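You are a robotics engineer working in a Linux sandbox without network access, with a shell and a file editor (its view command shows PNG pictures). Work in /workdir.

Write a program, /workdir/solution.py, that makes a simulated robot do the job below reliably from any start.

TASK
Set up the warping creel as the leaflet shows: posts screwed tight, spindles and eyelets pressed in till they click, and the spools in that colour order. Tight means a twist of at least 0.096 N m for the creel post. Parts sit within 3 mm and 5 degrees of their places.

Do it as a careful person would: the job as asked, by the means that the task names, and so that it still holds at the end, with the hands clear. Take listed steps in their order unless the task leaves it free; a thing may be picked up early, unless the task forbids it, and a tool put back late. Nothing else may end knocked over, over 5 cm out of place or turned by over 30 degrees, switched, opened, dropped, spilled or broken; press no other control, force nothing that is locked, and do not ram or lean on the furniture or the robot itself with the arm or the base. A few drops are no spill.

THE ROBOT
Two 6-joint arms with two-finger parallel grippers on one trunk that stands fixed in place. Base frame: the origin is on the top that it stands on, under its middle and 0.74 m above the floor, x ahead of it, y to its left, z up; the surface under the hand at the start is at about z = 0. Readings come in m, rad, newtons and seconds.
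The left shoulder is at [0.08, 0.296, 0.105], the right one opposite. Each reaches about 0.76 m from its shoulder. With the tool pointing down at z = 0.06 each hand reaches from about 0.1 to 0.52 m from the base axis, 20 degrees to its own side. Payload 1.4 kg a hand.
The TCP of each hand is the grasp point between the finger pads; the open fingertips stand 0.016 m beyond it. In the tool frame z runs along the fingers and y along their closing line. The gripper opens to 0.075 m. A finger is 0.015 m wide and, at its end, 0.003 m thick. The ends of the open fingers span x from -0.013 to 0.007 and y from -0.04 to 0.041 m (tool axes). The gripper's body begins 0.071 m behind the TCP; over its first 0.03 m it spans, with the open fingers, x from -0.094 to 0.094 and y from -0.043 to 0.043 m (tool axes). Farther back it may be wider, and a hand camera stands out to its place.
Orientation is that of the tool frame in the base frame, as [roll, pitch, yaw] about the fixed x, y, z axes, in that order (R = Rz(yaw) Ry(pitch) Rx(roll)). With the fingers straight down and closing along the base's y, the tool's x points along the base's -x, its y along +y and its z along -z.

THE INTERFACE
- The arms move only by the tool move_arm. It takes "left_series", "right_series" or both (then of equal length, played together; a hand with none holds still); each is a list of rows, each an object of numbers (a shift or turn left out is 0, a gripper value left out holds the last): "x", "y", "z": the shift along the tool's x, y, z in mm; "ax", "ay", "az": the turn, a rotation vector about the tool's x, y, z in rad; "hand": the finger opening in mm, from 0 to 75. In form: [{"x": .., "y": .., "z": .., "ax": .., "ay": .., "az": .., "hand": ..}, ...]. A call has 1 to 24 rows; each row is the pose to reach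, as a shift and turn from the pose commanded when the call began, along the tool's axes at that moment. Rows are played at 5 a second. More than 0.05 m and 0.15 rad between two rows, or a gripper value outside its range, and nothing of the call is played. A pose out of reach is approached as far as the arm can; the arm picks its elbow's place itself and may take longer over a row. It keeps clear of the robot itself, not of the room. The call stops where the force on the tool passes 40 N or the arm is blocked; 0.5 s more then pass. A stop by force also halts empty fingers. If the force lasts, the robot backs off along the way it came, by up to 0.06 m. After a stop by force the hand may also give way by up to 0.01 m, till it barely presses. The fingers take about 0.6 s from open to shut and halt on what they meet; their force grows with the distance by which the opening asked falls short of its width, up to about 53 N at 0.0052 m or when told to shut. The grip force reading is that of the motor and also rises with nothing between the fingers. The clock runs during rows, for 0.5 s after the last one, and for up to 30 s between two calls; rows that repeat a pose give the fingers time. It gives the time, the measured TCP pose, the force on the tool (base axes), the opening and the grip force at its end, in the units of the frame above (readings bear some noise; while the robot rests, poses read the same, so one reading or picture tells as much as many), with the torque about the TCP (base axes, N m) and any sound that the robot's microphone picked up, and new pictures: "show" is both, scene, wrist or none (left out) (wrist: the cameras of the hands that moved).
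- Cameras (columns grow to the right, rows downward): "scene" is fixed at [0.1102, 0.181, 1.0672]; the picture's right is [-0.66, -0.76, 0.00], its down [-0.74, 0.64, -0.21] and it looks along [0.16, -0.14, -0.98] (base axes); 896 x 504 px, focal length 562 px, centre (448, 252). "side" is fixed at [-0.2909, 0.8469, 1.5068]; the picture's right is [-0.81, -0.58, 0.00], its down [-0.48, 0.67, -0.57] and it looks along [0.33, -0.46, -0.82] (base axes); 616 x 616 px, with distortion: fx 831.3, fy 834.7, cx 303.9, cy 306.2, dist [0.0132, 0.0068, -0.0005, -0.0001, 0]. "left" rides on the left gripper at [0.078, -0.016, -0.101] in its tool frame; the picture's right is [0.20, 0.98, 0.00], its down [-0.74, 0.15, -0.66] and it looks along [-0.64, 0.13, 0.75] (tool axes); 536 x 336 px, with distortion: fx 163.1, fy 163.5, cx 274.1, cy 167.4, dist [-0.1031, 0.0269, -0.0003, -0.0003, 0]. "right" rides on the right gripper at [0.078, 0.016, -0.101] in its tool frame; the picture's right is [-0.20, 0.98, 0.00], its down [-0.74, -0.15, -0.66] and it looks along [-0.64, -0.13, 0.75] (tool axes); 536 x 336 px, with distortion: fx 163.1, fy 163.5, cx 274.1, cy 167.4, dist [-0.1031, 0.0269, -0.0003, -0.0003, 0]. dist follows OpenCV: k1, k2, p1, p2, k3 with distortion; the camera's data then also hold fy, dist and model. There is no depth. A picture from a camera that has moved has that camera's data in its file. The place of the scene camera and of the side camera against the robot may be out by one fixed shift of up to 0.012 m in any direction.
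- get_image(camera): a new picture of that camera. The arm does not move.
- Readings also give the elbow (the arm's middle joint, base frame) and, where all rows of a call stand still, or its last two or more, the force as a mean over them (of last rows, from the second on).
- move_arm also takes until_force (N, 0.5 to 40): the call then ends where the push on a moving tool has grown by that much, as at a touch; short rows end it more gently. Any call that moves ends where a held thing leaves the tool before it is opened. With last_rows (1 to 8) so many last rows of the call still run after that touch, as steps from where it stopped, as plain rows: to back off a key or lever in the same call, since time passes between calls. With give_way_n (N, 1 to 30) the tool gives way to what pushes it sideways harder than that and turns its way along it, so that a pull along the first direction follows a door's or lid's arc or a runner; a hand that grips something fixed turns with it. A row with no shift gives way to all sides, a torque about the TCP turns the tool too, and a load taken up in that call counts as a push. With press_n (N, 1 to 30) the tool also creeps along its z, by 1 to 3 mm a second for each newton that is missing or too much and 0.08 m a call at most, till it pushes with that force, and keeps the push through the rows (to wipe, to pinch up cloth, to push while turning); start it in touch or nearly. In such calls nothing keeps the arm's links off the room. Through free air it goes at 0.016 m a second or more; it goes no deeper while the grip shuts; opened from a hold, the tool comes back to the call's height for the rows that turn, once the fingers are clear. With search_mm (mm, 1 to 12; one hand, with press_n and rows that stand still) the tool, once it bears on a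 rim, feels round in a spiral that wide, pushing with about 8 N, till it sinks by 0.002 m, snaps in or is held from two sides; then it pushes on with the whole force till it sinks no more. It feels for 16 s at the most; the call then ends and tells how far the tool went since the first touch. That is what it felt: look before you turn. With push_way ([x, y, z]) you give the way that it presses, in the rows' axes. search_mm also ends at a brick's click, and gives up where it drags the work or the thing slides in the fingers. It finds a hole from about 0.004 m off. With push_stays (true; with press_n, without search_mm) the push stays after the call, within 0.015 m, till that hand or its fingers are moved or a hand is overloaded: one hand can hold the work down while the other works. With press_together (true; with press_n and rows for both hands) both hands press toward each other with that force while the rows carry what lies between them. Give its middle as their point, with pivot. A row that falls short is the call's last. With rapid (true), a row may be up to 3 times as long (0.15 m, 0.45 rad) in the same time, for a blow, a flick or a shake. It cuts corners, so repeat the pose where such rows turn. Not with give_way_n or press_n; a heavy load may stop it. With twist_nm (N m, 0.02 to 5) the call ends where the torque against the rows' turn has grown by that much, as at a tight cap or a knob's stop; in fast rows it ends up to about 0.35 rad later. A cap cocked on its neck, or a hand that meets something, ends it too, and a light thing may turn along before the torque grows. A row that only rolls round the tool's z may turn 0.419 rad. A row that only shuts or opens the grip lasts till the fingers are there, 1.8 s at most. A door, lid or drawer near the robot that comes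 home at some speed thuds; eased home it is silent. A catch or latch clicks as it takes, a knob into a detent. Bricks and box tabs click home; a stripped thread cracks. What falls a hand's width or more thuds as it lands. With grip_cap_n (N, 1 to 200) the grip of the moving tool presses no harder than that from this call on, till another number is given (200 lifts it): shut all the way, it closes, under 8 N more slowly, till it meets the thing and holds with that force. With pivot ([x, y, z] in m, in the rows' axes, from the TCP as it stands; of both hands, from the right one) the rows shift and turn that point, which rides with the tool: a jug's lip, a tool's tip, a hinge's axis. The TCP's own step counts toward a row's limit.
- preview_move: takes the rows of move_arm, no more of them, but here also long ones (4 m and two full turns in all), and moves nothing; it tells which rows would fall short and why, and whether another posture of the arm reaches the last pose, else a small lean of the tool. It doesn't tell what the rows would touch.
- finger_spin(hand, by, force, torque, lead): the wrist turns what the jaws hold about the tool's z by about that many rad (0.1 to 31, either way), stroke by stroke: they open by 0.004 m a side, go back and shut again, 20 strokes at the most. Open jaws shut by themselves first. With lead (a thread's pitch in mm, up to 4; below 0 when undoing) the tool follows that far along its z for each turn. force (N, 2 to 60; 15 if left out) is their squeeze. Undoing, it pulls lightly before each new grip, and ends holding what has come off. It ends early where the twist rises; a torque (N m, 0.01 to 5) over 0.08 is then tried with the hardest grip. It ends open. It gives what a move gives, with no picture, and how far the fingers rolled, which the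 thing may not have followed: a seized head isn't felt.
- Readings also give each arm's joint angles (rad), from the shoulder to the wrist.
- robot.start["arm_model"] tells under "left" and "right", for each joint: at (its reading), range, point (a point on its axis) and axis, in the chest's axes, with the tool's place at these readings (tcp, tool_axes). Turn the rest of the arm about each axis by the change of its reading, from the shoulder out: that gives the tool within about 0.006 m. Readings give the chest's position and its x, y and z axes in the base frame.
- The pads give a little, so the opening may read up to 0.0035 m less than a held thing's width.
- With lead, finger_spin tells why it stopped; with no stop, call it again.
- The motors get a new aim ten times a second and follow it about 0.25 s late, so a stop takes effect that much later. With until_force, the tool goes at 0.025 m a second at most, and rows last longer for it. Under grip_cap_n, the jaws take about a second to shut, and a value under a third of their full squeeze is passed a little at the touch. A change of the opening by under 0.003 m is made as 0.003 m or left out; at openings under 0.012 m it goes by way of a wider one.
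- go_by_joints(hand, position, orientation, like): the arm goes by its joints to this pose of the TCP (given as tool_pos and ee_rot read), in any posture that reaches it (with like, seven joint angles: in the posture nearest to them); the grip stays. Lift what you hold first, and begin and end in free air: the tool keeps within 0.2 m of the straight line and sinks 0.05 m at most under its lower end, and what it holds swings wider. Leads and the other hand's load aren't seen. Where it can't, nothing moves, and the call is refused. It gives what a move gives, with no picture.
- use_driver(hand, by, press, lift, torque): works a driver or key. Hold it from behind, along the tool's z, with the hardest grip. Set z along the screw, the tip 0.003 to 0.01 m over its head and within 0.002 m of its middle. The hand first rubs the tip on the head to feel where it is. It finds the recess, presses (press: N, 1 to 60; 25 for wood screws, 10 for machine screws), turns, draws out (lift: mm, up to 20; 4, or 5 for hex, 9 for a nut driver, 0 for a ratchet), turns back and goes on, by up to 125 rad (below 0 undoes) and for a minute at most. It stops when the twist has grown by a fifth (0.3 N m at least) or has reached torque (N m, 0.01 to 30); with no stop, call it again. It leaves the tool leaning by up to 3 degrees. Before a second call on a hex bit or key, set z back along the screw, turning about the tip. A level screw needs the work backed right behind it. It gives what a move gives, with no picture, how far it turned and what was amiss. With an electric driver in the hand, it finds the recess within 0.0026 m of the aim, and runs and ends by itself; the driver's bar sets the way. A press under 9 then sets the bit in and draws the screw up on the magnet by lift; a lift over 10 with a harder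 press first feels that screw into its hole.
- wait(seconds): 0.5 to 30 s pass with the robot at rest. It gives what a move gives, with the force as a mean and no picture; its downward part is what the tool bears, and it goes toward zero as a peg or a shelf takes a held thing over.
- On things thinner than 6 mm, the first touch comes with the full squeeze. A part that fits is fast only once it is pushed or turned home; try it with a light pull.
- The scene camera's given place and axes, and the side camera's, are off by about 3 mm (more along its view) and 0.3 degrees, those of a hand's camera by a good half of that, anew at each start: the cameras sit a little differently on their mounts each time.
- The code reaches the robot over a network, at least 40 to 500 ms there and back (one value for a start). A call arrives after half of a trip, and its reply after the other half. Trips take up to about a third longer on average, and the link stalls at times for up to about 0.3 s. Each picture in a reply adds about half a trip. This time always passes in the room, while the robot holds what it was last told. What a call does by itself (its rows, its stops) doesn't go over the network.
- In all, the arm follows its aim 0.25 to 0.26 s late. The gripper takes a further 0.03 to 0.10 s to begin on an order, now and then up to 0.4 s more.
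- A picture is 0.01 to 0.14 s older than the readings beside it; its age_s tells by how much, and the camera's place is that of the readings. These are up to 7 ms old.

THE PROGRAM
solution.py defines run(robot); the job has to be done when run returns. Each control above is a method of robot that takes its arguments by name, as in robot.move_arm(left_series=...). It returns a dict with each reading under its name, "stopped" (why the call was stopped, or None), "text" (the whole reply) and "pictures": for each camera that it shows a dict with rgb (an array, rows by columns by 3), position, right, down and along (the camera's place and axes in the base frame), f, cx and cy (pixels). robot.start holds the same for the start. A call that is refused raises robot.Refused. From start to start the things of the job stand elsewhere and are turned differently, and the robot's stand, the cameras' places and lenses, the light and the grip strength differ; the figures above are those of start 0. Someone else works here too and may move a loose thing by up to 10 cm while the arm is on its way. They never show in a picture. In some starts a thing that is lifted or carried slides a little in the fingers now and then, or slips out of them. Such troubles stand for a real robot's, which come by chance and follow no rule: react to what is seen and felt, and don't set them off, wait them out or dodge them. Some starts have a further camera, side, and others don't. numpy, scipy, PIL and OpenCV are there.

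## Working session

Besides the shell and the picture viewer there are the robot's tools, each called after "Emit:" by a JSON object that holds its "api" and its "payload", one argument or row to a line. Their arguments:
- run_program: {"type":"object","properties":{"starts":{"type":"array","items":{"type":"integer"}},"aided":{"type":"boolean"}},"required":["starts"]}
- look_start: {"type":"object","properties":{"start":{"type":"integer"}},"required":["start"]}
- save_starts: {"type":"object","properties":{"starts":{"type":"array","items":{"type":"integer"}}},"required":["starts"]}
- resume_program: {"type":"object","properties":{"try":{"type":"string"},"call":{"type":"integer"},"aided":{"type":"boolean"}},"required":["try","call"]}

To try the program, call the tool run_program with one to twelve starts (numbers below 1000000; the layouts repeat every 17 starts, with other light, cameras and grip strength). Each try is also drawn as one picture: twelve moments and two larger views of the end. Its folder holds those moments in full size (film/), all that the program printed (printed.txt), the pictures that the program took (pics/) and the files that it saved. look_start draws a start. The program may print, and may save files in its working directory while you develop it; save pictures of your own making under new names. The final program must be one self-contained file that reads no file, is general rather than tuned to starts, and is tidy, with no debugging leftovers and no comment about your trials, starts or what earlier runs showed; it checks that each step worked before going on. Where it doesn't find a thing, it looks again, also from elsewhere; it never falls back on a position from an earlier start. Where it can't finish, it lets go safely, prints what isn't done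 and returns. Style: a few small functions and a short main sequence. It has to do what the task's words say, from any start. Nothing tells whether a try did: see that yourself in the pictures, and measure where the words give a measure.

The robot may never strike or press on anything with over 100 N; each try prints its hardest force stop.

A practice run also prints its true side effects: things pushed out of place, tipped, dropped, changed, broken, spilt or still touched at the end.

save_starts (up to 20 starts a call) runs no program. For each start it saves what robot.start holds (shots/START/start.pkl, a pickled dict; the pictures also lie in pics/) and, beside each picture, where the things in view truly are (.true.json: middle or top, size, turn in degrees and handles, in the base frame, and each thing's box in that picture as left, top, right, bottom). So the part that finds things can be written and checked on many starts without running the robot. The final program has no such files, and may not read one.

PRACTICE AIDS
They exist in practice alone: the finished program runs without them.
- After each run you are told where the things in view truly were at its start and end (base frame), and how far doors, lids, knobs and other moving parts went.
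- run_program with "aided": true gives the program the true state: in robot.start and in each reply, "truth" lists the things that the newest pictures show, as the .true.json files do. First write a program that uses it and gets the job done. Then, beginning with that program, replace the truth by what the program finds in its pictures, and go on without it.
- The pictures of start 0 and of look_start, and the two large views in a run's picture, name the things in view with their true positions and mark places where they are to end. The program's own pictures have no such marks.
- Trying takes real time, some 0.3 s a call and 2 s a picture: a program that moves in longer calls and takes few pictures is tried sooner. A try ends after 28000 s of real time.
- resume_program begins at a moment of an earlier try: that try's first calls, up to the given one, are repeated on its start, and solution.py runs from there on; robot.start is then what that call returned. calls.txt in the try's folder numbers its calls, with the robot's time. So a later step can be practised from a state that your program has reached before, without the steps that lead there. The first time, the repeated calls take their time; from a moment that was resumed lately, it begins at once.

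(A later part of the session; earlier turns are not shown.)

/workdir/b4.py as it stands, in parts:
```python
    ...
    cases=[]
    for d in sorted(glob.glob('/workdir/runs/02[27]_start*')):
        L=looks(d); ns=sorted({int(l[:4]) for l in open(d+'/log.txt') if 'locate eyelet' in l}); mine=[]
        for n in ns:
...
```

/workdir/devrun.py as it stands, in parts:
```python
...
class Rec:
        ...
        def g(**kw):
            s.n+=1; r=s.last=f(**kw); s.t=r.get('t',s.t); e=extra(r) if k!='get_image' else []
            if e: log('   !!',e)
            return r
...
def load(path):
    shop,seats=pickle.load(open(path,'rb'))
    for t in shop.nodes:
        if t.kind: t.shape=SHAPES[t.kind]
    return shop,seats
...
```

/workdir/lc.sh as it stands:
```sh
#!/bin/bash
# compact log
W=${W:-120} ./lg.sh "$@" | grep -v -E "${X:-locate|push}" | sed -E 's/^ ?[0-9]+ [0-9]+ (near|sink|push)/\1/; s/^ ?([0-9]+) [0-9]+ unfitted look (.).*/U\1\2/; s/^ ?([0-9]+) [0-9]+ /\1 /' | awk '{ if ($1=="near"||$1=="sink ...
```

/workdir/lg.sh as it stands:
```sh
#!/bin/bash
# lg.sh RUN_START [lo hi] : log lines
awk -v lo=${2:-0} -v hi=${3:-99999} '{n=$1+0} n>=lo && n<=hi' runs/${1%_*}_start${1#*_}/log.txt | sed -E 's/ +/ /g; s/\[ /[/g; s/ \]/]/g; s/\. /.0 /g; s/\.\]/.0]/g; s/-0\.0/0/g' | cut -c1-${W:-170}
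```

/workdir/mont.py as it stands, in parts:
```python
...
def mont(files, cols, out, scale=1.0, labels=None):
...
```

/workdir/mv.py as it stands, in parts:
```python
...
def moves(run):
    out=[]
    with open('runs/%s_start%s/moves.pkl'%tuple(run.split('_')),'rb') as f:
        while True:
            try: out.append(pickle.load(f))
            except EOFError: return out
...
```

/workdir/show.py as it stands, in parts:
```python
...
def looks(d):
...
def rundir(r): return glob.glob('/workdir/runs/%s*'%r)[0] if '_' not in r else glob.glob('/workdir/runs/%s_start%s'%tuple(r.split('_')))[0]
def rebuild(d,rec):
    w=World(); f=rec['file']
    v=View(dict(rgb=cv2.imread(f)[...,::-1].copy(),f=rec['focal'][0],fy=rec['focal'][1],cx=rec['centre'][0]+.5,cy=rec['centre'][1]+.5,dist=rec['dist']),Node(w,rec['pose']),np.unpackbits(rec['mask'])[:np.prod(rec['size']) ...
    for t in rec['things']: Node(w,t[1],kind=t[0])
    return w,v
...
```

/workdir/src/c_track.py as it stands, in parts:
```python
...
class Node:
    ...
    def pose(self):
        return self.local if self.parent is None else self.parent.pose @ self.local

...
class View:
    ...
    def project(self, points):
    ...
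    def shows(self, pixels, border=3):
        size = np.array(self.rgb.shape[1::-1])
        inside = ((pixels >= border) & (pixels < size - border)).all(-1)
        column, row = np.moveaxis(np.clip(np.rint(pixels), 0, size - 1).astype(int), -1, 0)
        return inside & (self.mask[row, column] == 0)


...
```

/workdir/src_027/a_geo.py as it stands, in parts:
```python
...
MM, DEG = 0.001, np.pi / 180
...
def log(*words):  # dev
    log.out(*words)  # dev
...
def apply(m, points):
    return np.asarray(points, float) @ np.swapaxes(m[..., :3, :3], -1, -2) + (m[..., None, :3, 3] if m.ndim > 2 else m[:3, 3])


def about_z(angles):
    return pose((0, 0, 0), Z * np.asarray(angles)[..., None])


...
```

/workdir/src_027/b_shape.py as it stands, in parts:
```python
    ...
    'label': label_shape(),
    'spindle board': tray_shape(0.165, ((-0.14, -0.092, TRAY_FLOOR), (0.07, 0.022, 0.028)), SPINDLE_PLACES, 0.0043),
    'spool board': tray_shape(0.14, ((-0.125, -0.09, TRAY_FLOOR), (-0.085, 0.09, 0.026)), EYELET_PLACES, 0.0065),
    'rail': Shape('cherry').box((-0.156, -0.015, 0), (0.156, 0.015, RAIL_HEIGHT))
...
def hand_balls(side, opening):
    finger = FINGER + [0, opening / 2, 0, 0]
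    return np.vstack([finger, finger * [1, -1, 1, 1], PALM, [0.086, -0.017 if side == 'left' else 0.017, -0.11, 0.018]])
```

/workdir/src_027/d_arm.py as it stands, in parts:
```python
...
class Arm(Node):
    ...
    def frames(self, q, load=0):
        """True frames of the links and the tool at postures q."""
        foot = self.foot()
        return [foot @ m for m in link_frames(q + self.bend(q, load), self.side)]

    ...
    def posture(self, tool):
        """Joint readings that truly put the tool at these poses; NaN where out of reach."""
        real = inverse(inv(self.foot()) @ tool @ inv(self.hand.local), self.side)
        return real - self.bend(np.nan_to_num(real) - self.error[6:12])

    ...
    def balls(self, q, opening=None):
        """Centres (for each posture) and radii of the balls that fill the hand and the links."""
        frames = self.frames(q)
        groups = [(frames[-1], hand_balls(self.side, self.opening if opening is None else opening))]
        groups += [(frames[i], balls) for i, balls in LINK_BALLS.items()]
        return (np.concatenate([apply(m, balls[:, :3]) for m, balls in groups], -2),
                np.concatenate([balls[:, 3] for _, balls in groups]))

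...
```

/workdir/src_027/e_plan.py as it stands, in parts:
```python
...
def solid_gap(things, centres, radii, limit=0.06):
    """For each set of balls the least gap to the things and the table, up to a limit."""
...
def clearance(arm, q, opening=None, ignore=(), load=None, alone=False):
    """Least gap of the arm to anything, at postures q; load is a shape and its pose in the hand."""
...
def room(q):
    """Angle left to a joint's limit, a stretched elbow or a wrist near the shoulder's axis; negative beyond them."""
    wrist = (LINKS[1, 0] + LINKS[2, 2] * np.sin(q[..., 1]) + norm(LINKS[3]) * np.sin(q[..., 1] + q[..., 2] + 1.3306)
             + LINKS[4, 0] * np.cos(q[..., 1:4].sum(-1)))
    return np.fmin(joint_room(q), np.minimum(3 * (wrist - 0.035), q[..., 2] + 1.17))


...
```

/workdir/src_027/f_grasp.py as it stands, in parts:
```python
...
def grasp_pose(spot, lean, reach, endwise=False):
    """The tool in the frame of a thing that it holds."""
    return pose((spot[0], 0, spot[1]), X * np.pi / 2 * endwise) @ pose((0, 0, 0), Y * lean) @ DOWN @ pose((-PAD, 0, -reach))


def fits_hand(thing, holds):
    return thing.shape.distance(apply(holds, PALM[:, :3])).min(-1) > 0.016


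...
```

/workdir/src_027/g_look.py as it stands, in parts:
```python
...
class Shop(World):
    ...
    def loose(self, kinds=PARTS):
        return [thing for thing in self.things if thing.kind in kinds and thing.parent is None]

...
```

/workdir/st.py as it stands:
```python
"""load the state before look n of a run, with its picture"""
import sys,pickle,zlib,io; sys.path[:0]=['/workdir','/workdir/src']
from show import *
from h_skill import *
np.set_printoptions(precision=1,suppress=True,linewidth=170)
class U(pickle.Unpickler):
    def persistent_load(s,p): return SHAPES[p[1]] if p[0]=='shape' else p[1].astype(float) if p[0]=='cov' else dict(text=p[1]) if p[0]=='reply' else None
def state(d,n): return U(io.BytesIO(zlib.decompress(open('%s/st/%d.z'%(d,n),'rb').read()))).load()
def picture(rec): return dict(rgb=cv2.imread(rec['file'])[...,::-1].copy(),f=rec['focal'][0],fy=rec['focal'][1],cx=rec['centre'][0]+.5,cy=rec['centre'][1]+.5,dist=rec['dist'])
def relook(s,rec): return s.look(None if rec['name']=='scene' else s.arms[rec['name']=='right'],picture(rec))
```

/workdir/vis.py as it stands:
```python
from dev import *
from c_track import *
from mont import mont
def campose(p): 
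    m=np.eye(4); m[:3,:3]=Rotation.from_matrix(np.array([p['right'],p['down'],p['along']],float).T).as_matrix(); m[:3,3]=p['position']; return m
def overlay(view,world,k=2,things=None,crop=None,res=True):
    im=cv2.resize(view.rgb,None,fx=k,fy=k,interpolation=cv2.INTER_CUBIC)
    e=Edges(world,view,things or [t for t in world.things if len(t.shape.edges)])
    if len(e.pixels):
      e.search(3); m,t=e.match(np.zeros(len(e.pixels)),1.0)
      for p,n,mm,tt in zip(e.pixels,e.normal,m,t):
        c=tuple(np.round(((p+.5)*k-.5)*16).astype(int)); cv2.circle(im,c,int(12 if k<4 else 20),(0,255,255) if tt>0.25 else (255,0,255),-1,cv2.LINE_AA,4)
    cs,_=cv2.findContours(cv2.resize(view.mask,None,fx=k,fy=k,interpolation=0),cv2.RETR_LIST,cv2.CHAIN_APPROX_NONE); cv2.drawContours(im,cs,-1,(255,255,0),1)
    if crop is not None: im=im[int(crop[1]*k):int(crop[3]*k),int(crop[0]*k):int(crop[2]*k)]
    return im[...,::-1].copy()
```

View /workdir/v/m.png

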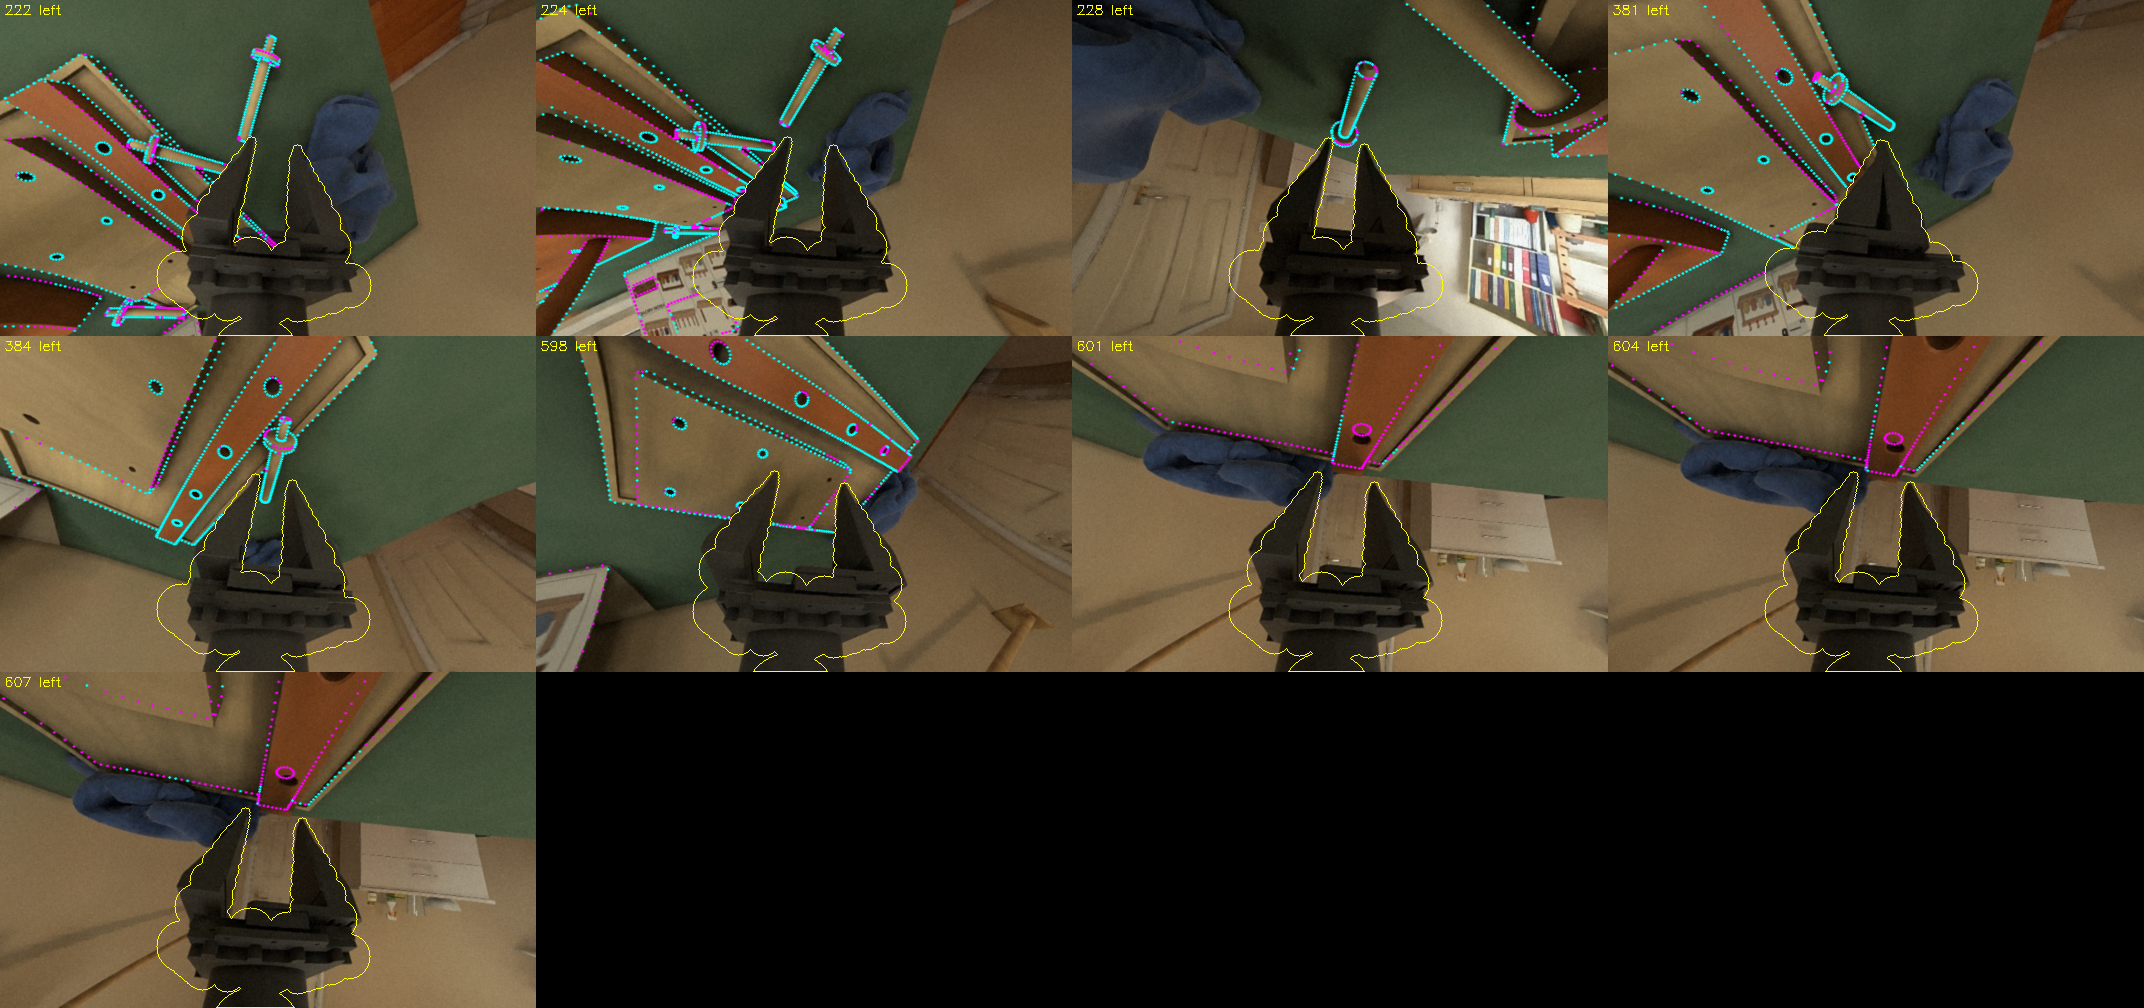

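```bash
cd /workdir; export OMP_NUM_THREADS=1; cat > t12.py <<'EOF'
"""how near the arms came to the cloths"""
from st import *
for run in sys.argv[1:]:
    d=rundir(run); L=looks(d); C={}
    for r in L:
        for t in r['truth'] or []:
            if 'corners' in t: C.setdefault(t['name'],[]).append((r['n'],t))
    s=state(d,L[len(L)//2]['n']); M=[]
    with open(d+'/moves.pkl','rb') as f:
        while True:
            try: M.append(pickle.load(f))
            except EOFError: break
    for name,ts in C.items():
        t=ts[0][1]; hull=cv2.convexHull((np.array(t['corners'])[:,:2]*1000).astype(np.float32)); hits=[]
        for m in M:
            arm=s.arms[m['side']=='right']; q=np.vstack([m['q0'],m['aims'][~np.isnan(m['aims']).any(1)],m['q']]); c,r=arm.balls(q,.03)
            low=(c[...,2]-r<t['top_z']+.01)&(norm(c[...,:2]-t['centre'][:2],axis=-1)<.2)
            if low.any():
                P=c[low]; R=np.broadcast_to(r,low.shape)[low]; g=np.array([-cv2.pointPolygonTest(hull,(float(p[0]*1000),float(p[1]*1000)),True) for p in P])-R*1000
                if g.min()<15: k=g.argmin(); hits.append('%d %s gap %.0f z %.0f %s'%(m['n'],m['who'][-4:],g[k],(P[k,2]-R[k])*1000,m['held']))
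        print(run,name,t['centre'],'top',t['top_z'],'moved %.0f'%(1000*norm(np.subtract(t['centre'],ts[-1][1]['centre']))),len(hits)); 
        for h in hits[:8]: print('    ',h)
EOF
python t12.py 027_6{0,1,2,3,4,5,6,7,8,9} 022_5{1,2,3,5,6,7,8,9}
```

```text
027_60 blue jumper [0.462, 0.61, 0.027] top 0.09 moved 0 4
     249 ['travel', 'play', 'steer', '<genexpr>'] gap 13 z 92 None
     251 ['move', 'play', 'steer', '<genexpr>'] gap -9 z 99 None
     252 ['mount', 'bring', 'take', 'grip'] gap -9 z 99 None
     253 ['move', 'play', 'steer', '<genexpr>'] gap -9 z 98 spindle
027_61 blue jumper [0.362, 0.86, 0.027] top 0.09 moved 76 25
     600 ['travel', 'play', 'steer', '<genexpr>'] gap 3 z 96 None
     602 ['move', 'play', 'steer', '<genexpr>'] gap -4 z 89 None
     603 ['move', 'play', 'steer', '<genexpr>'] gap -4 z 89 None
     605 ['move', 'play', 'steer', '<genexpr>'] gap -5 z 98 None
     606 ['move', 'play', 'steer', '<genexpr>'] gap -3 z 97 None
     608 ['move', 'play', 'steer', '<genexpr>'] gap -7 z 98 None
     609 ['move', 'play', 'steer', '<genexpr>'] gap -5 z 96 None
     610 ['travel', 'play', 'steer', '<genexpr>'] gap 1 z 96 None
027_61 towel [0.361, -0.262, 0.02] top 0.063 moved 0 1
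     545 ['travel', 'play', 'steer', '<genexpr>'] gap 4 z 71 None
027_62 blue jumper [0.462, 0.71, 0.027] top 0.09 moved 0 4
     331 ['travel', 'play', 'steer', '<genexpr>'] gap 13 z 99 None
     333 ['move', 'play', 'steer', '<genexpr>'] gap 3 z 97 None
     334 ['mount', 'bring', 'take', 'grip'] gap 3 z 97 None
     335 ['move', 'play', 'steer', '<genexpr>'] gap 6 z 97 spindle
027_63 towel [0.411, -0.212, 0.02] top 0.063 moved 0 6
     721 ['travel', 'play', 'steer', '<genexpr>'] gap 9 z 71 None
     723 ['travel', 'play', 'steer', '<genexpr>'] gap 13 z 73 None
     833 ['travel', 'play', 'steer', '<genexpr>'] gap -13 z 73 None
     839 ['travel', 'play', 'steer', '<genexpr>'] gap -22 z 72 None
     841 ['travel', 'play', 'steer', '<genexpr>'] gap -27 z 72 None
     843 ['travel', 'play', 'steer', '<genexpr>'] gap -27 z 72 None
027_64 blue jumper [0.412, 0.71, 0.027] top 0.09 moved 0 0
027_64 towel [0.411, -0.412, 0.02] top 0.063 moved 0 1
     817 ['travel', 'play', 'steer', '<genexpr>'] gap -11 z 72 None
027_65 blue jumper [0.412, 0.86, 0.027] top 0.09 moved 0 0
027_65 towel [0.411, -0.262, 0.02] top 0.063 moved 7 21
     1374 ['travel', 'play', 'steer', '<genexpr>'] gap -45 z 68 None
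     1570 ['travel', 'play', 'steer', '<genexpr>'] gap 11 z 69 None
     1640 ['travel', 'play', 'steer', '<genexpr>'] gap -32 z 72 None
     1662 ['travel', 'play', 'steer', '<genexpr>'] gap -10 z 72 None
     1694 ['travel', 'play', 'steer', '<genexpr>'] gap -51 z 64 None
     1696 ['travel', 'play', 'steer', '<genexpr>'] gap -51 z 64 None
     1732 ['travel', 'play', 'steer', '<genexpr>'] gap -7 z 72 None
     2032 ['travel', 'play', 'steer', '<genexpr>'] gap 2 z 69 None
027_66 blue jumper [0.412, 0.91, 0.027] top 0.09 moved 0 0
027_66 towel [0.411, -0.212, 0.02] top 0.063 moved 23 4
     787 ['travel', 'play', 'steer', '<genexpr>'] gap -14 z 71 None
     789 ['travel', 'play', 'steer', '<genexpr>'] gap -18 z 73 None
     791 ['travel', 'play', 'steer', '<genexpr>'] gap -23 z 69 None
     835 ['travel', 'play', 'steer', '<genexpr>'] gap -20 z 68 None
027_69 towel [0.411, -0.362, 0.02] top 0.063 moved 0 0
022_51 blue jumper [0.462, 0.61, 0.027] top 0.09 moved 0 0
022_52 towel [0.411, -0.362, 0.02] top 0.063 moved 0 3
     687 ['travel', 'play', 'steer', '<genexpr>'] gap 5 z 69 None
     692 ['travel', 'play', 'steer', '<genexpr>'] gap 11 z 70 None
     694 ['travel', 'play', 'steer', '<genexpr>'] gap 11 z 70 None
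022_53 blue jumper [0.462, 0.71, 0.027] top 0.09 moved 0 5
     407 ['travel', 'play', 'steer', '<genexpr>'] gap -13 z 96 None
     409 ['move', 'play', 'steer', '<genexpr>'] gap -18 z 93 None
     410 ['mount', 'bring', 'take', 'grip'] gap -18 z 91 None
     411 ['move', 'play', 'steer', '<genexpr>'] gap -18 z 94 spindle
     413 ['travel', 'play', 'steer', '<genexpr>'] gap -20 z 99 spindle
022_53 towel [0.461, -0.412, 0.02] top 0.063 moved 0 0
022_58 blue jumper [0.412, 0.76, 0.027] top 0.09 moved 0 4
     291 ['travel', 'play', 'steer', '<genexpr>'] gap 13 z 100 None
     293 ['move', 'play', 'steer', '<genexpr>'] gap 2 z 97 None
     294 ['mount', 'bring', 'take', 'grip'] gap 2 z 97 None
     295 ['move', 'play', 'steer', '<genexpr>'] gap 6 z 96 spindle
022_59 blue jumper [0.462, 0.61, 0.027] top 0.09 moved 0 5
     305 ['travel', 'play', 'steer', '<genexpr>'] gap 4 z 94 None
     307 ['move', 'play', 'steer', '<genexpr>'] gap -6 z 99 None
     308 ['mount', 'bring', 'take', 'grip'] gap -6 z 99 None
     309 ['move', 'play', 'steer', '<genexpr>'] gap -1 z 97 spindle
     311 ['travel', 'play', 'steer', '<genexpr>'] gap 3 z 90 spindle
```

```bash
cd /workdir; export OMP_NUM_THREADS=1; cat > t13.py <<'EOF'
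from st import *
d=rundir('027_61'); L=looks(d); ims=[]; lab=[]
A=np.array([[0.259, 0.892, 0.006], [0.36, 0.767, 0.003], [0.465, 0.905, 0.002], [0.307, 0.968, 0.005]]); B=np.array([[0.241, 0.97, 0.008], [0.287, 0.821, 0.003], [0.459, 0.894, 0.005], [0.303, 1.018, -0.005]])
for r in L:
    if r['n']>602: break
    w,v=rebuild(d,r); p=v.project(np.array([.34,.89,.03]))
    if v.shows(p,25) and norm(v.pose[:3,3]-[.34,.89,.03])/v.focal[0]<.5/163:
        im=v.rgb[...,::-1].copy()
        for P,c in ((A,(0,255,0)),(B,(0,0,255))): cv2.polylines(im,[v.project(P).round().astype(np.int32)],True,c,1)
        p=np.clip(p.astype(int),80,np.array(im.shape[1::-1])-80); ims.append(cv2.resize(im[p[1]-80:p[1]+80,p[0]-80:p[0]+80],None,fx=1.3,fy=1.3)); lab.append('%d %s'%(r['n'],r['name']))
print(lab); k=max(1,len(ims)//24); mont(ims[::k][:32],8,'/workdir/v/m.png',labels=lab[::k][:32])
EOF
python t13.py
```

```text
['0 scene', '5 scene', '17 left', '25 left', '29 left', '122 left', '128 left', '222 left', '224 left', '379 left', '381 left', '401 scene', '402 scene', '596 left', '601 left']
```

View /workdir/v/m.png

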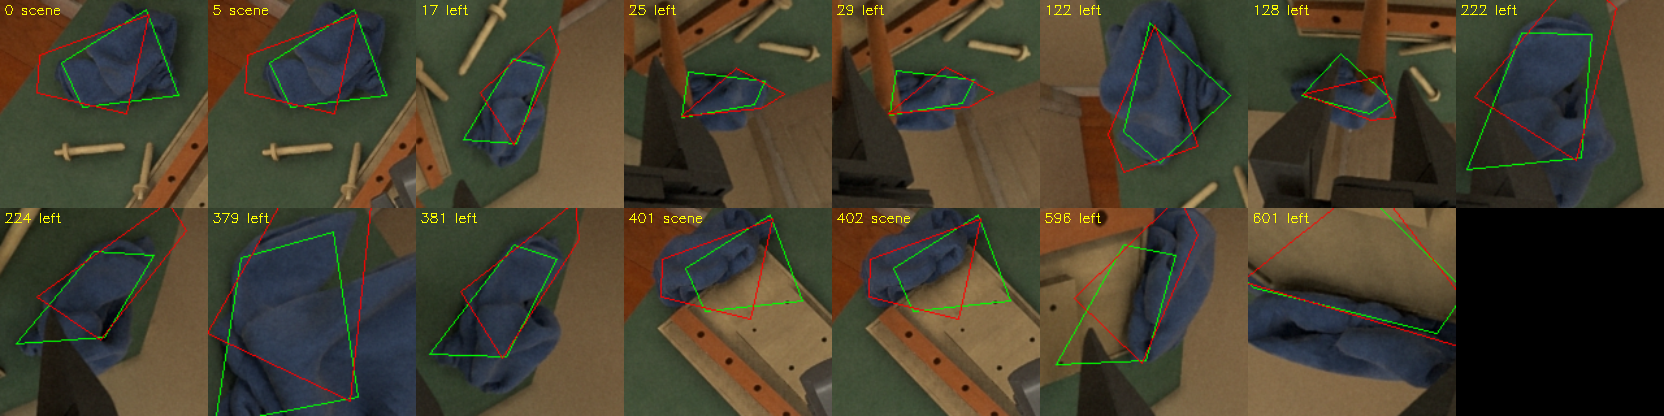

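```bash
cd /workdir; export OMP_NUM_THREADS=1; X='push|near|sink|seen|slide|hook|stroke' C=200 ./lc.sh 027_61 377 405; python - <<'EOF'
from show import *
np.set_printoptions(precision=3,suppress=True,linewidth=170)
L=looks(rundir('027_61')); last=None
for r in L:
    for t in r['truth'] or []:
        if 'spindle board' in t['name'] and (last is None or norm(np.subtract(t['centre'],last))>.002): print(r['n'],t['centre'],t['yaw']); last=t['centre']
EOF
sed -n 380,402p runs/027_start61/calls.txt | cut -c1-150; python show.py 027_61 384-402 -k 1 -c 4 | cut -c1-100
```

```text
377 CHECKPOINT 4 cpu 110
381 locate spindle [181.1 706.7 24.7] [0.9 0.5 -0.2] 50 0.71
381 spindle [213.1 725.1 16.3] left merit 10.7 [-10.3 0.0 29.1 0.0 75.0 0.0] rest
385 reached [-0.4 -0.2 -2.1] [0.4 1.4 1.3]
386 gripped 11.2 [-2.2 0.2 -2.4 -0.5 -0.5 -2.0] | U388l | U391l
399 locate spindle [78.6 764.9 14.3] [-1.0 -0.1 -0.1] 57 0.77
399 lost spindle board -14.626010611819577
399 locate spindle board [331.7 798.6 0.0] [0.0 0.0 1.0] 9 0.98
401 locate spindle board [258.6 746.9 0.0] [0.0 0.0 1.0] 23 0.66
401 lost rail -13.754153598291403
401 locate rail [201.8 775.8 8.0] [0.0 0.0 1.0] 11 0.70
402 locate rail [198.1 760.5 8.0] [0.0 0.0 1.0] 22 0.49
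402 spindle [40.8 760.7 10.0] left merit 14.2 [-11.8 0.0 36.1 0.0 110.0 0.0] 

17 [0.257, 0.61, 0.014] -90.0
388 [0.268, 0.619, 0.02] -83.0
391 [0.257, 0.744, 0.019] -15.0
626 [0.255, 0.744, 0.018] -14.0
380 954.9 s move_arm
381 955.1 s get_image
382 959.0 s move_arm
383 962.2 s move_arm
384 962.4 s get_image
385 964.8 s move_arm
386 967.0 s move_arm
387 968.9 s move_arm
388 969.2 s get_image
389 976.2 s move_arm
390 977.8 s move_arm
391 978.1 s get_image
392 981.0 s move_arm
393 982.5 s move_arm
394 982.7 s get_image
395 986.6 s move_arm
396 988.8 s move_arm
397 989.0 s get_image
398 993.4 s move_arm
399 993.6 s get_image
400 1000.1 s move_arm
401 1000.3 s get_image
402 1003.2 s get_image
384 left True spi:63/98 rai:97/130 spi:26/39
388 left False spi:14/98 rai:8/134 spi:14/28
391 left False spi:4/71 rai:2/66 spi:18/37
394 left True spi:3/58 rai:2/51 spi:26/50
397 left True spi:4/70 rai:2/25 spi:34/52
399 left True spi:0/12 spi:33/50
401 scene True bas:38/73 spo:86/128 lab:14/16 rai:5/67 pos:6/17 pos:7/15 blu:16/24 red:16/23 yel:13/
402 scene True bas:37/73 spi:52/98 spo:86/128 lab:14/16 pos:6/17 pos:7/15 blu:16/24 red:16/23 yel:14
```

View /workdir/v/m.png

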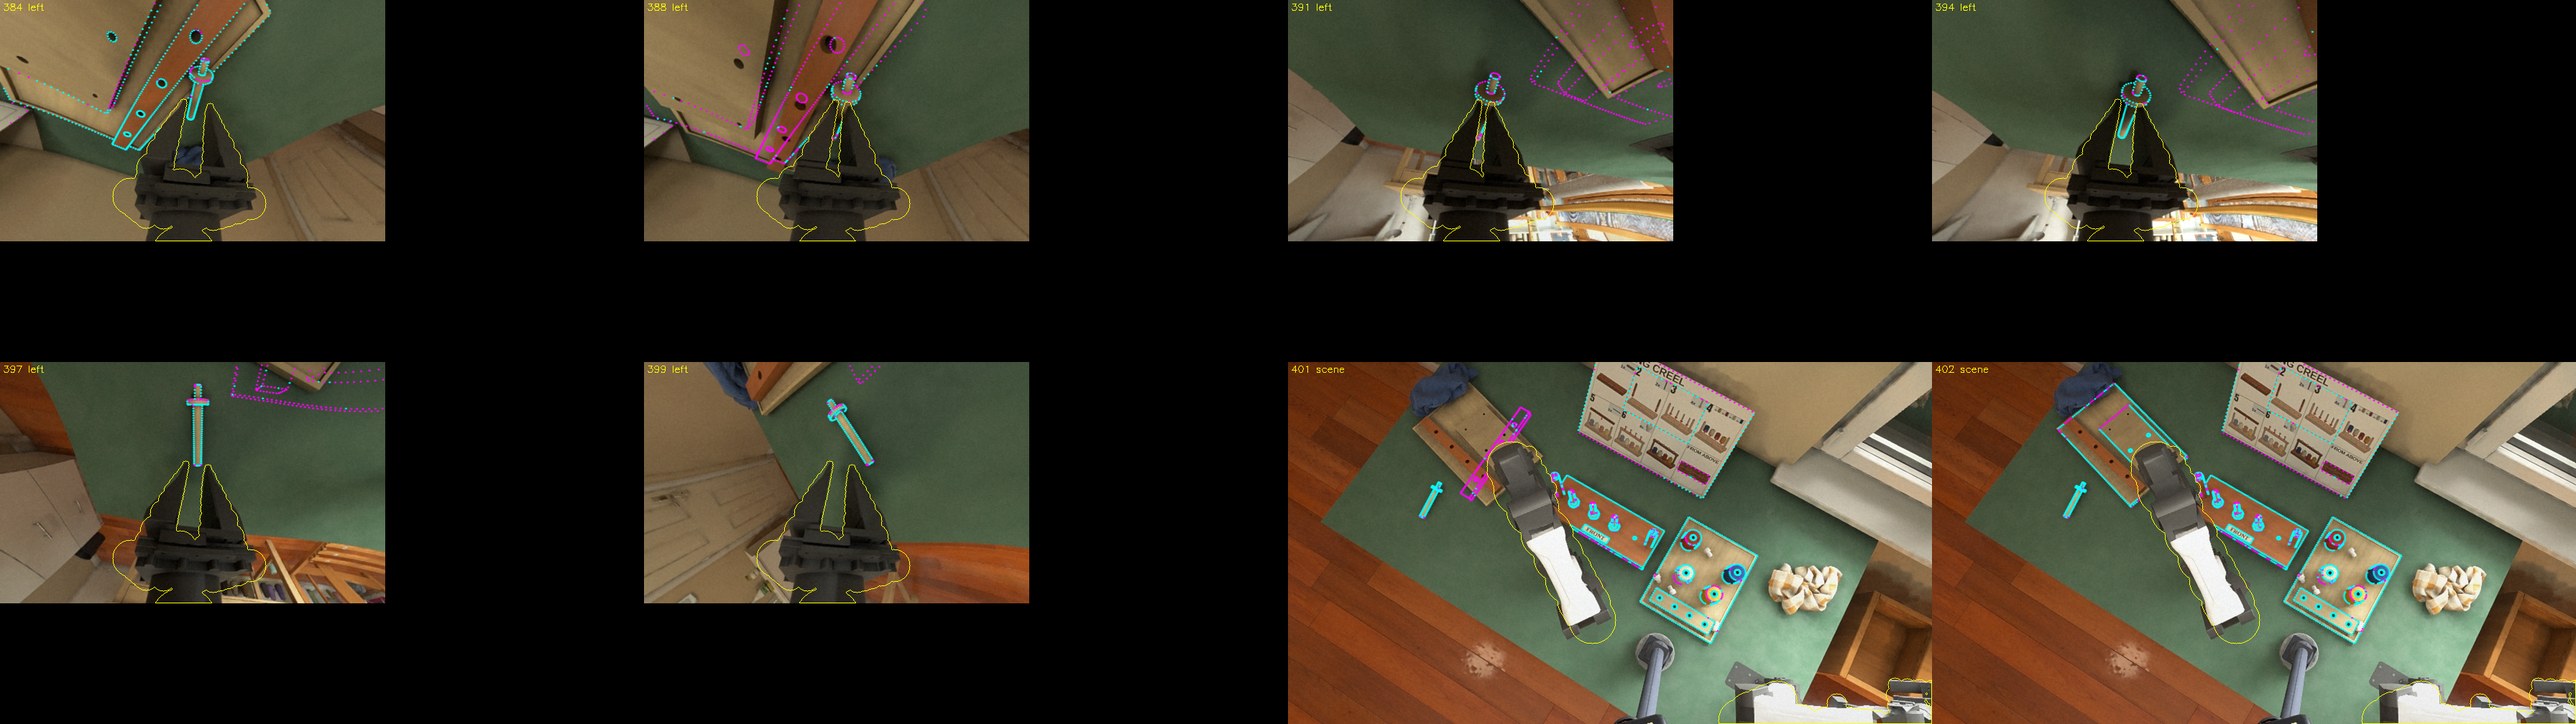

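```bash
cd /workdir; export OMP_NUM_THREADS=1; cat > t14.py <<'EOF'
"""fixture tallies before the grip and after the lift"""
from show import *
import re
rows=[]
for d in sorted(glob.glob('/workdir/runs/02[27]_start*')):
    L=looks(d)
    for l in open(d+'/log.txt'):
        if ' gripped ' in l:
            n=int(l[:4]); a=[r for r in L if r['n']<n][-1]; b=[r for r in L if r['n']==n+2]
            if not b: continue
            b=b[0]
            for t in a['things']:
                if t[0] in('spindle board','spool board','base') and t[3] is not None and t[3][0]>25:
                    u=[x for x in b['things'] if x[0]==t[0]]
                    if u and u[0][3] is not None and u[0][3][0]>25:
                        u=u[0]; T=[[x['centre'] for x in r['truth'] or [] if t[0] in x['name']] for r in (a,b)]
                        rows.append((u[3][1]/u[3][0]/(t[3][1]/t[3][0]+1e-3),d[-11:],n,t[0],t[3].round(),u[3].round(),round(norm(u[1][:3,3]-t[1][:3,3])*1000,1),round(norm(np.subtract(T[0][0],T[1][0]))*1000) if all(T) else None))
print(len(rows))
for r in sorted(rows,key=lambda r:r[0])[:12]: print('%.2f'%r[0],*r[1:])
print([ (r[1],r[2],r[-2],r[-1]) for r in rows if r[-2]>3 or (r[-1] or 0)>3])
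EOF
python t14.py; X='push|near|sink|seen|slide|hook|stroke|hover' C=170 ./lc.sh 027_68 380 600 | tail -32
```

```text
434
0.23 027_start61 386 spindle board [98. 63.] [98. 14.] 0.0 15
0.25 022_start57 380 spindle board [186. 147.] [127.  25.] 0.1 7
0.57 022_start52 283 base [65. 15.] [54.  7.] 0.0 None
0.61 027_start63 402 spindle board [110.  74.] [96. 40.] 0.5 1
0.67 027_start63 254 base [32.  5.] [26.  3.] 0.0 None
0.70 027_start61 808 base [28.  8.] [37.  7.] 0.1 None
0.71 027_start69 780 spool board [99. 42.] [114.  34.] 0.3 4
0.72 027_start66 979 spool board [80. 44.] [52. 21.] 0.1 None
0.76 022_start51 442 spool board [30.  5.] [27.  3.] 0.0 None
0.76 027_start60 583 base [30.  9.] [29.  6.] 0.0 None
0.79 027_start63 655 base [34. 20.] [32. 15.] 0.0 None
0.81 027_start60 456 base [113.  42.] [103.  31.] 0.0 None
[('022_start57', 380, np.float64(0.1), 7), ('027_start61', 386, np.float64(0.0), 15), ('027_start69', 780, np.float64(0.3), 4)]
471 seated [0.1 0.2 -1.2 -0.1 -0.4 0.0] 2
480 press left lean 11 [0.0 8.7 5.9 0.6 -1.3 0.3]
483 !! ['heard: snap']
486 CHECKPOINT 4 cpu 133
490 locate spindle [184.9 312.8 16.9] [-1.0 0.0 -0.1] 44 0.60
490 SNAG the spindle cannot be grasped
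495 locate spindle [187.1 312.3 15.3] [-1.0 0.0 -0.1] 49 0.67
495 SNAG the spindle cannot be grasped
500 locate spindle [186.0 313.8 15.7] [-1.0 0.0 -0.1] 47 0.65
500 SNAG the spindle cannot be grasped
505 locate spindle [186.7 312.7 15.6] [-1.0 0.0 -0.1] 52 0.67
505 SNAG the spindle cannot be grasped
510 locate spindle [187.1 312.5 18.6] [-1.0 0.0 -0.1] 50 0.69
510 SNAG the spindle cannot be grasped
515 locate spindle [186.8 311.2 25.4] [-1.0 0.0 -0.2] 45 0.62
515 SNAG the spindle cannot be grasped
520 locate spindle [186.4 313.3 15.6] [-1.0 0.0 -0.1] 47 0.68
520 SNAG the spindle cannot be grasped
524 locate spindle [186.8 312.8 17.7] [-1.0 0.0 -0.1] 51 0.71
524 SNAG the spindle cannot be grasped
528 locate spindle [187.0 312.0 22.3] [-1.0 0.0 -0.2] 47 0.68
528 SNAG the spindle cannot be grasped
532 locate spindle [186.7 311.1 25.6] [-1.0 0.0 -0.2] 43 0.62
532 SNAG the spindle cannot be grasped
537 locate spindle [184.8 312.3 24.0] [-1.0 0.0 -0.2] 44 0.61
537 SNAG the spindle cannot be grasped
541 locate spindle [187.9 312.1 20.6] [-1.0 0.0 -0.2] 48 0.68
541 SNAG the spindle cannot be grasped
541 Traceback (most recent call last):
541 CHECKPOINT x cpu 169
543 end cpu 169
```

```bash
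cd /workdir; export OMP_NUM_THREADS=1; python show.py 027_68 488-495 -k 1.3 -c 2 | cut -c1-100; cat t9.py
```

```text
488 left True bas:16/43 spi:127/169 rai:33/47 spi:26/42
490 left True spi:115/141 rai:93/118 spi:24/45
492 left True spi:128/169 rai:108/132 spi:24/44
495 left True bas:16/47 spi:88/126 spo:21/55 lab:6/10 rai:52/78 pos:16/33 blu:2/7 red:3/11 yel:8/19 
from st import *
from devrun import Rec
import a_geo; a_geo.log.out=print
import time
s,seats=pickle.load(open(rundir('022_53')+'/ckx.pkl','rb'))
for t in s.nodes:
    if t.kind: t.shape=SHAPES[t.kind]
arm=next(a for a in s.arms if a.held); th=arm.held
print(arm.side,arm.q/DEG,room(arm.q),arm.hand.pose[:3,3]/MM,arm.hand.pose[:3,2],'clear',clearance(arm,arm.q[None],load=load_of(arm))/MM, twist(th.local)/spread(*[1]*6),arm.other.q/DEG)
places=resting_places(th); merit,turns=rate_at_rest(arm,th,th.grip,places,inv(th.local)[None],least=-2*MM)
print(len(places),np.isfinite(merit).sum())
order = np.argsort(5 * norm(places[:, :3, 3] - th.pose[:3, 3], axis=1) - merit[:, 0])[:min(np.isfinite(merit).sum(), 8)]
for m in places[order]@turns[order,0]:
    q=arm.posture(pose(Z*.02)@m@inv(th.local)); t=time.time()
    print(m[:3,3]/MM,q/DEG,clearance(arm,q[None],load=load_of(arm))/MM,route(arm,q,TRANSIT,.2) is not None,route(arm,q,TRANSIT/2,.06) is not None,time.time()-t)
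```

View /workdir/v/m.png

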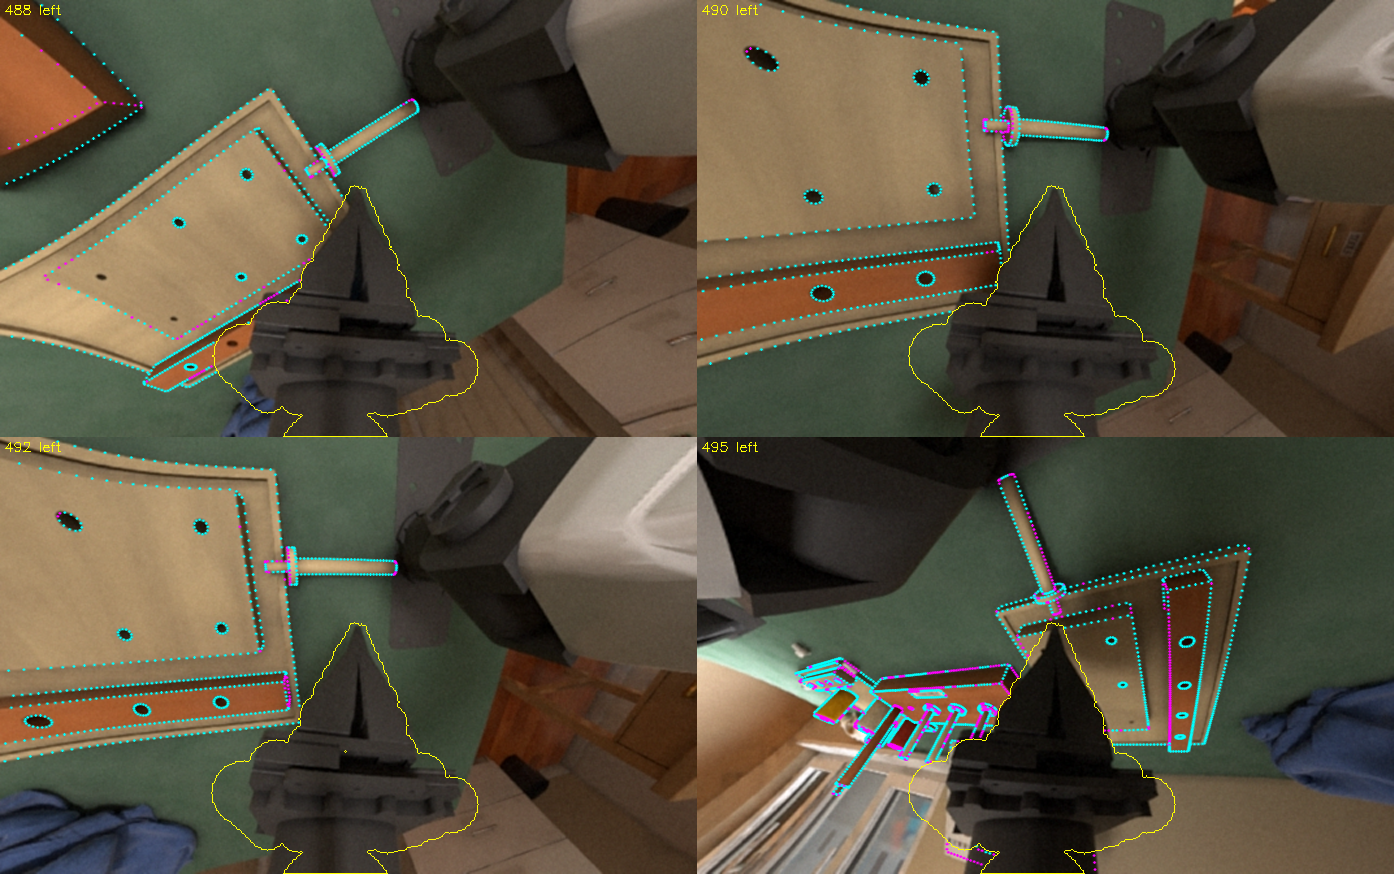

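```bash
cd /tmp/scratch; export OMP_NUM_THREADS=1; cat > /workdir/t9.py <<'EOF'
from st import *
from devrun import Rec
import a_geo; a_geo.log.out=print
import time
s,seats=pickle.load(open(rundir('027_68')+'/ckx.pkl','rb'))
for t in s.nodes:
    if t.kind: t.shape=SHAPES[t.kind]
th=s.loose(['spindle'])[0]; print(th.pose[:3,3]/MM,th.pose[:3,2],[ (a.plinth.pose[:3,3]/MM) for a in s.arms])
for arm in s.arms:
  for z in (0.012,.02,.035,.05):
    for lean in range(-140,141,10):
        hold=grasp_pose((0,z),lean*DEG,.0115); tools=th.pose@about_z(np.arange(0,360,10)*DEG)@hold
        ok=(np.abs(tools[:,2,1])<.4)&(tools[:,2,2]<.1); q=arm.posture(tools); r=room(q); ok&=r>-.03
        if ok.any():
            q=q[ok]; g=clearance(arm,q,.02,[th],alone=True); k=g.argmax()
            if g[k]>-.012:
                fr=arm.frames(q[k:k+1]); hb=hand_balls(arm.side,.02); c=apply(fr[-1],hb[:,:3])
                print(arm.side,z,lean,'room %.2f'%r[ok][k],'gap %.1f'%(g[k]/MM),q[k]/DEG,'fits',fits_hand(th,hold),[(t.kind,round(solid_gap([t],c,hb[:,3])[0]/MM)) for t in s.things if t is not th and solid_gap([t],c+[0,0,0],hb[:,3])[0]<solid_gap([],c,hb[:,3])[0]-1e-4],'table %.1f'%(solid_gap([],c,hb[:,3])[0]/MM))
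EOF
PYTHONPATH=/workdir:$PYTHONPATH python /workdir/t9.py; grep -h -E "spindle \[1[45][0-9]\.[0-9] +3[01]" /workdir/runs/*start{17,34,51}/log.txt | grep merit | head
```

```text
[187.  312.9  17.8] [-1.   0.  -0.1] [array([ 54. , 297.5,   1.9]), array([  45.9, -301.3,    2.3])]
left 0.012 110 room 0.41 gap -2.0 [-11.2  -3.4  47.   64.3 -18.  -18.2] fits True [('foot', 2), ('spindle board', 2)] table 7.8
left 0.012 120 room 0.33 gap -3.7 [ -8.4   7.1  41.1  69.  -16.1 -18.1] fits True [('spindle board', -4)] table 7.1
left 0.012 130 room 0.26 gap -7.3 [-1.7 15.5 35.7 73.2 -9.2 -7.9] fits True [('spindle board', -7)] table 8.2
left 0.02 110 room 0.42 gap -8.1 [-11.6  -5.   48.7  64.2 -17.9 -18.6] fits True [('foot', -4), ('spindle board', 5)] table 6.6
left 0.02 120 room 0.34 gap -3.9 [ -8.7   5.7  43.   68.5 -16.  -18.3] fits True [('spindle board', -4)] table 5.9
left 0.02 130 room 0.27 gap -8.5 [-1.7 14.2 37.8 72.4 -9.2 -7.9] fits True [('spindle board', -9)] table 7.0
left 0.035 120 room 0.35 gap -5.3 [ -9.2   3.   46.6  67.8 -15.7 -18.8] fits True [('spindle board', -1)] table 3.7
left 0.035 130 room 0.28 gap -11.8 [ -6.4  13.6  41.3  71.9 -14.2 -18.5] fits True [('spindle board', -12)] table 3.0
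left 0.05 120 room 0.36 gap -10.4 [ -9.7   0.3  50.1  67.2 -15.5 -19.3] fits True [('foot', -6), ('spindle board', 0)] table 1.4grep: /workdir/runs/*start17/log.txt: No such file or directory
```

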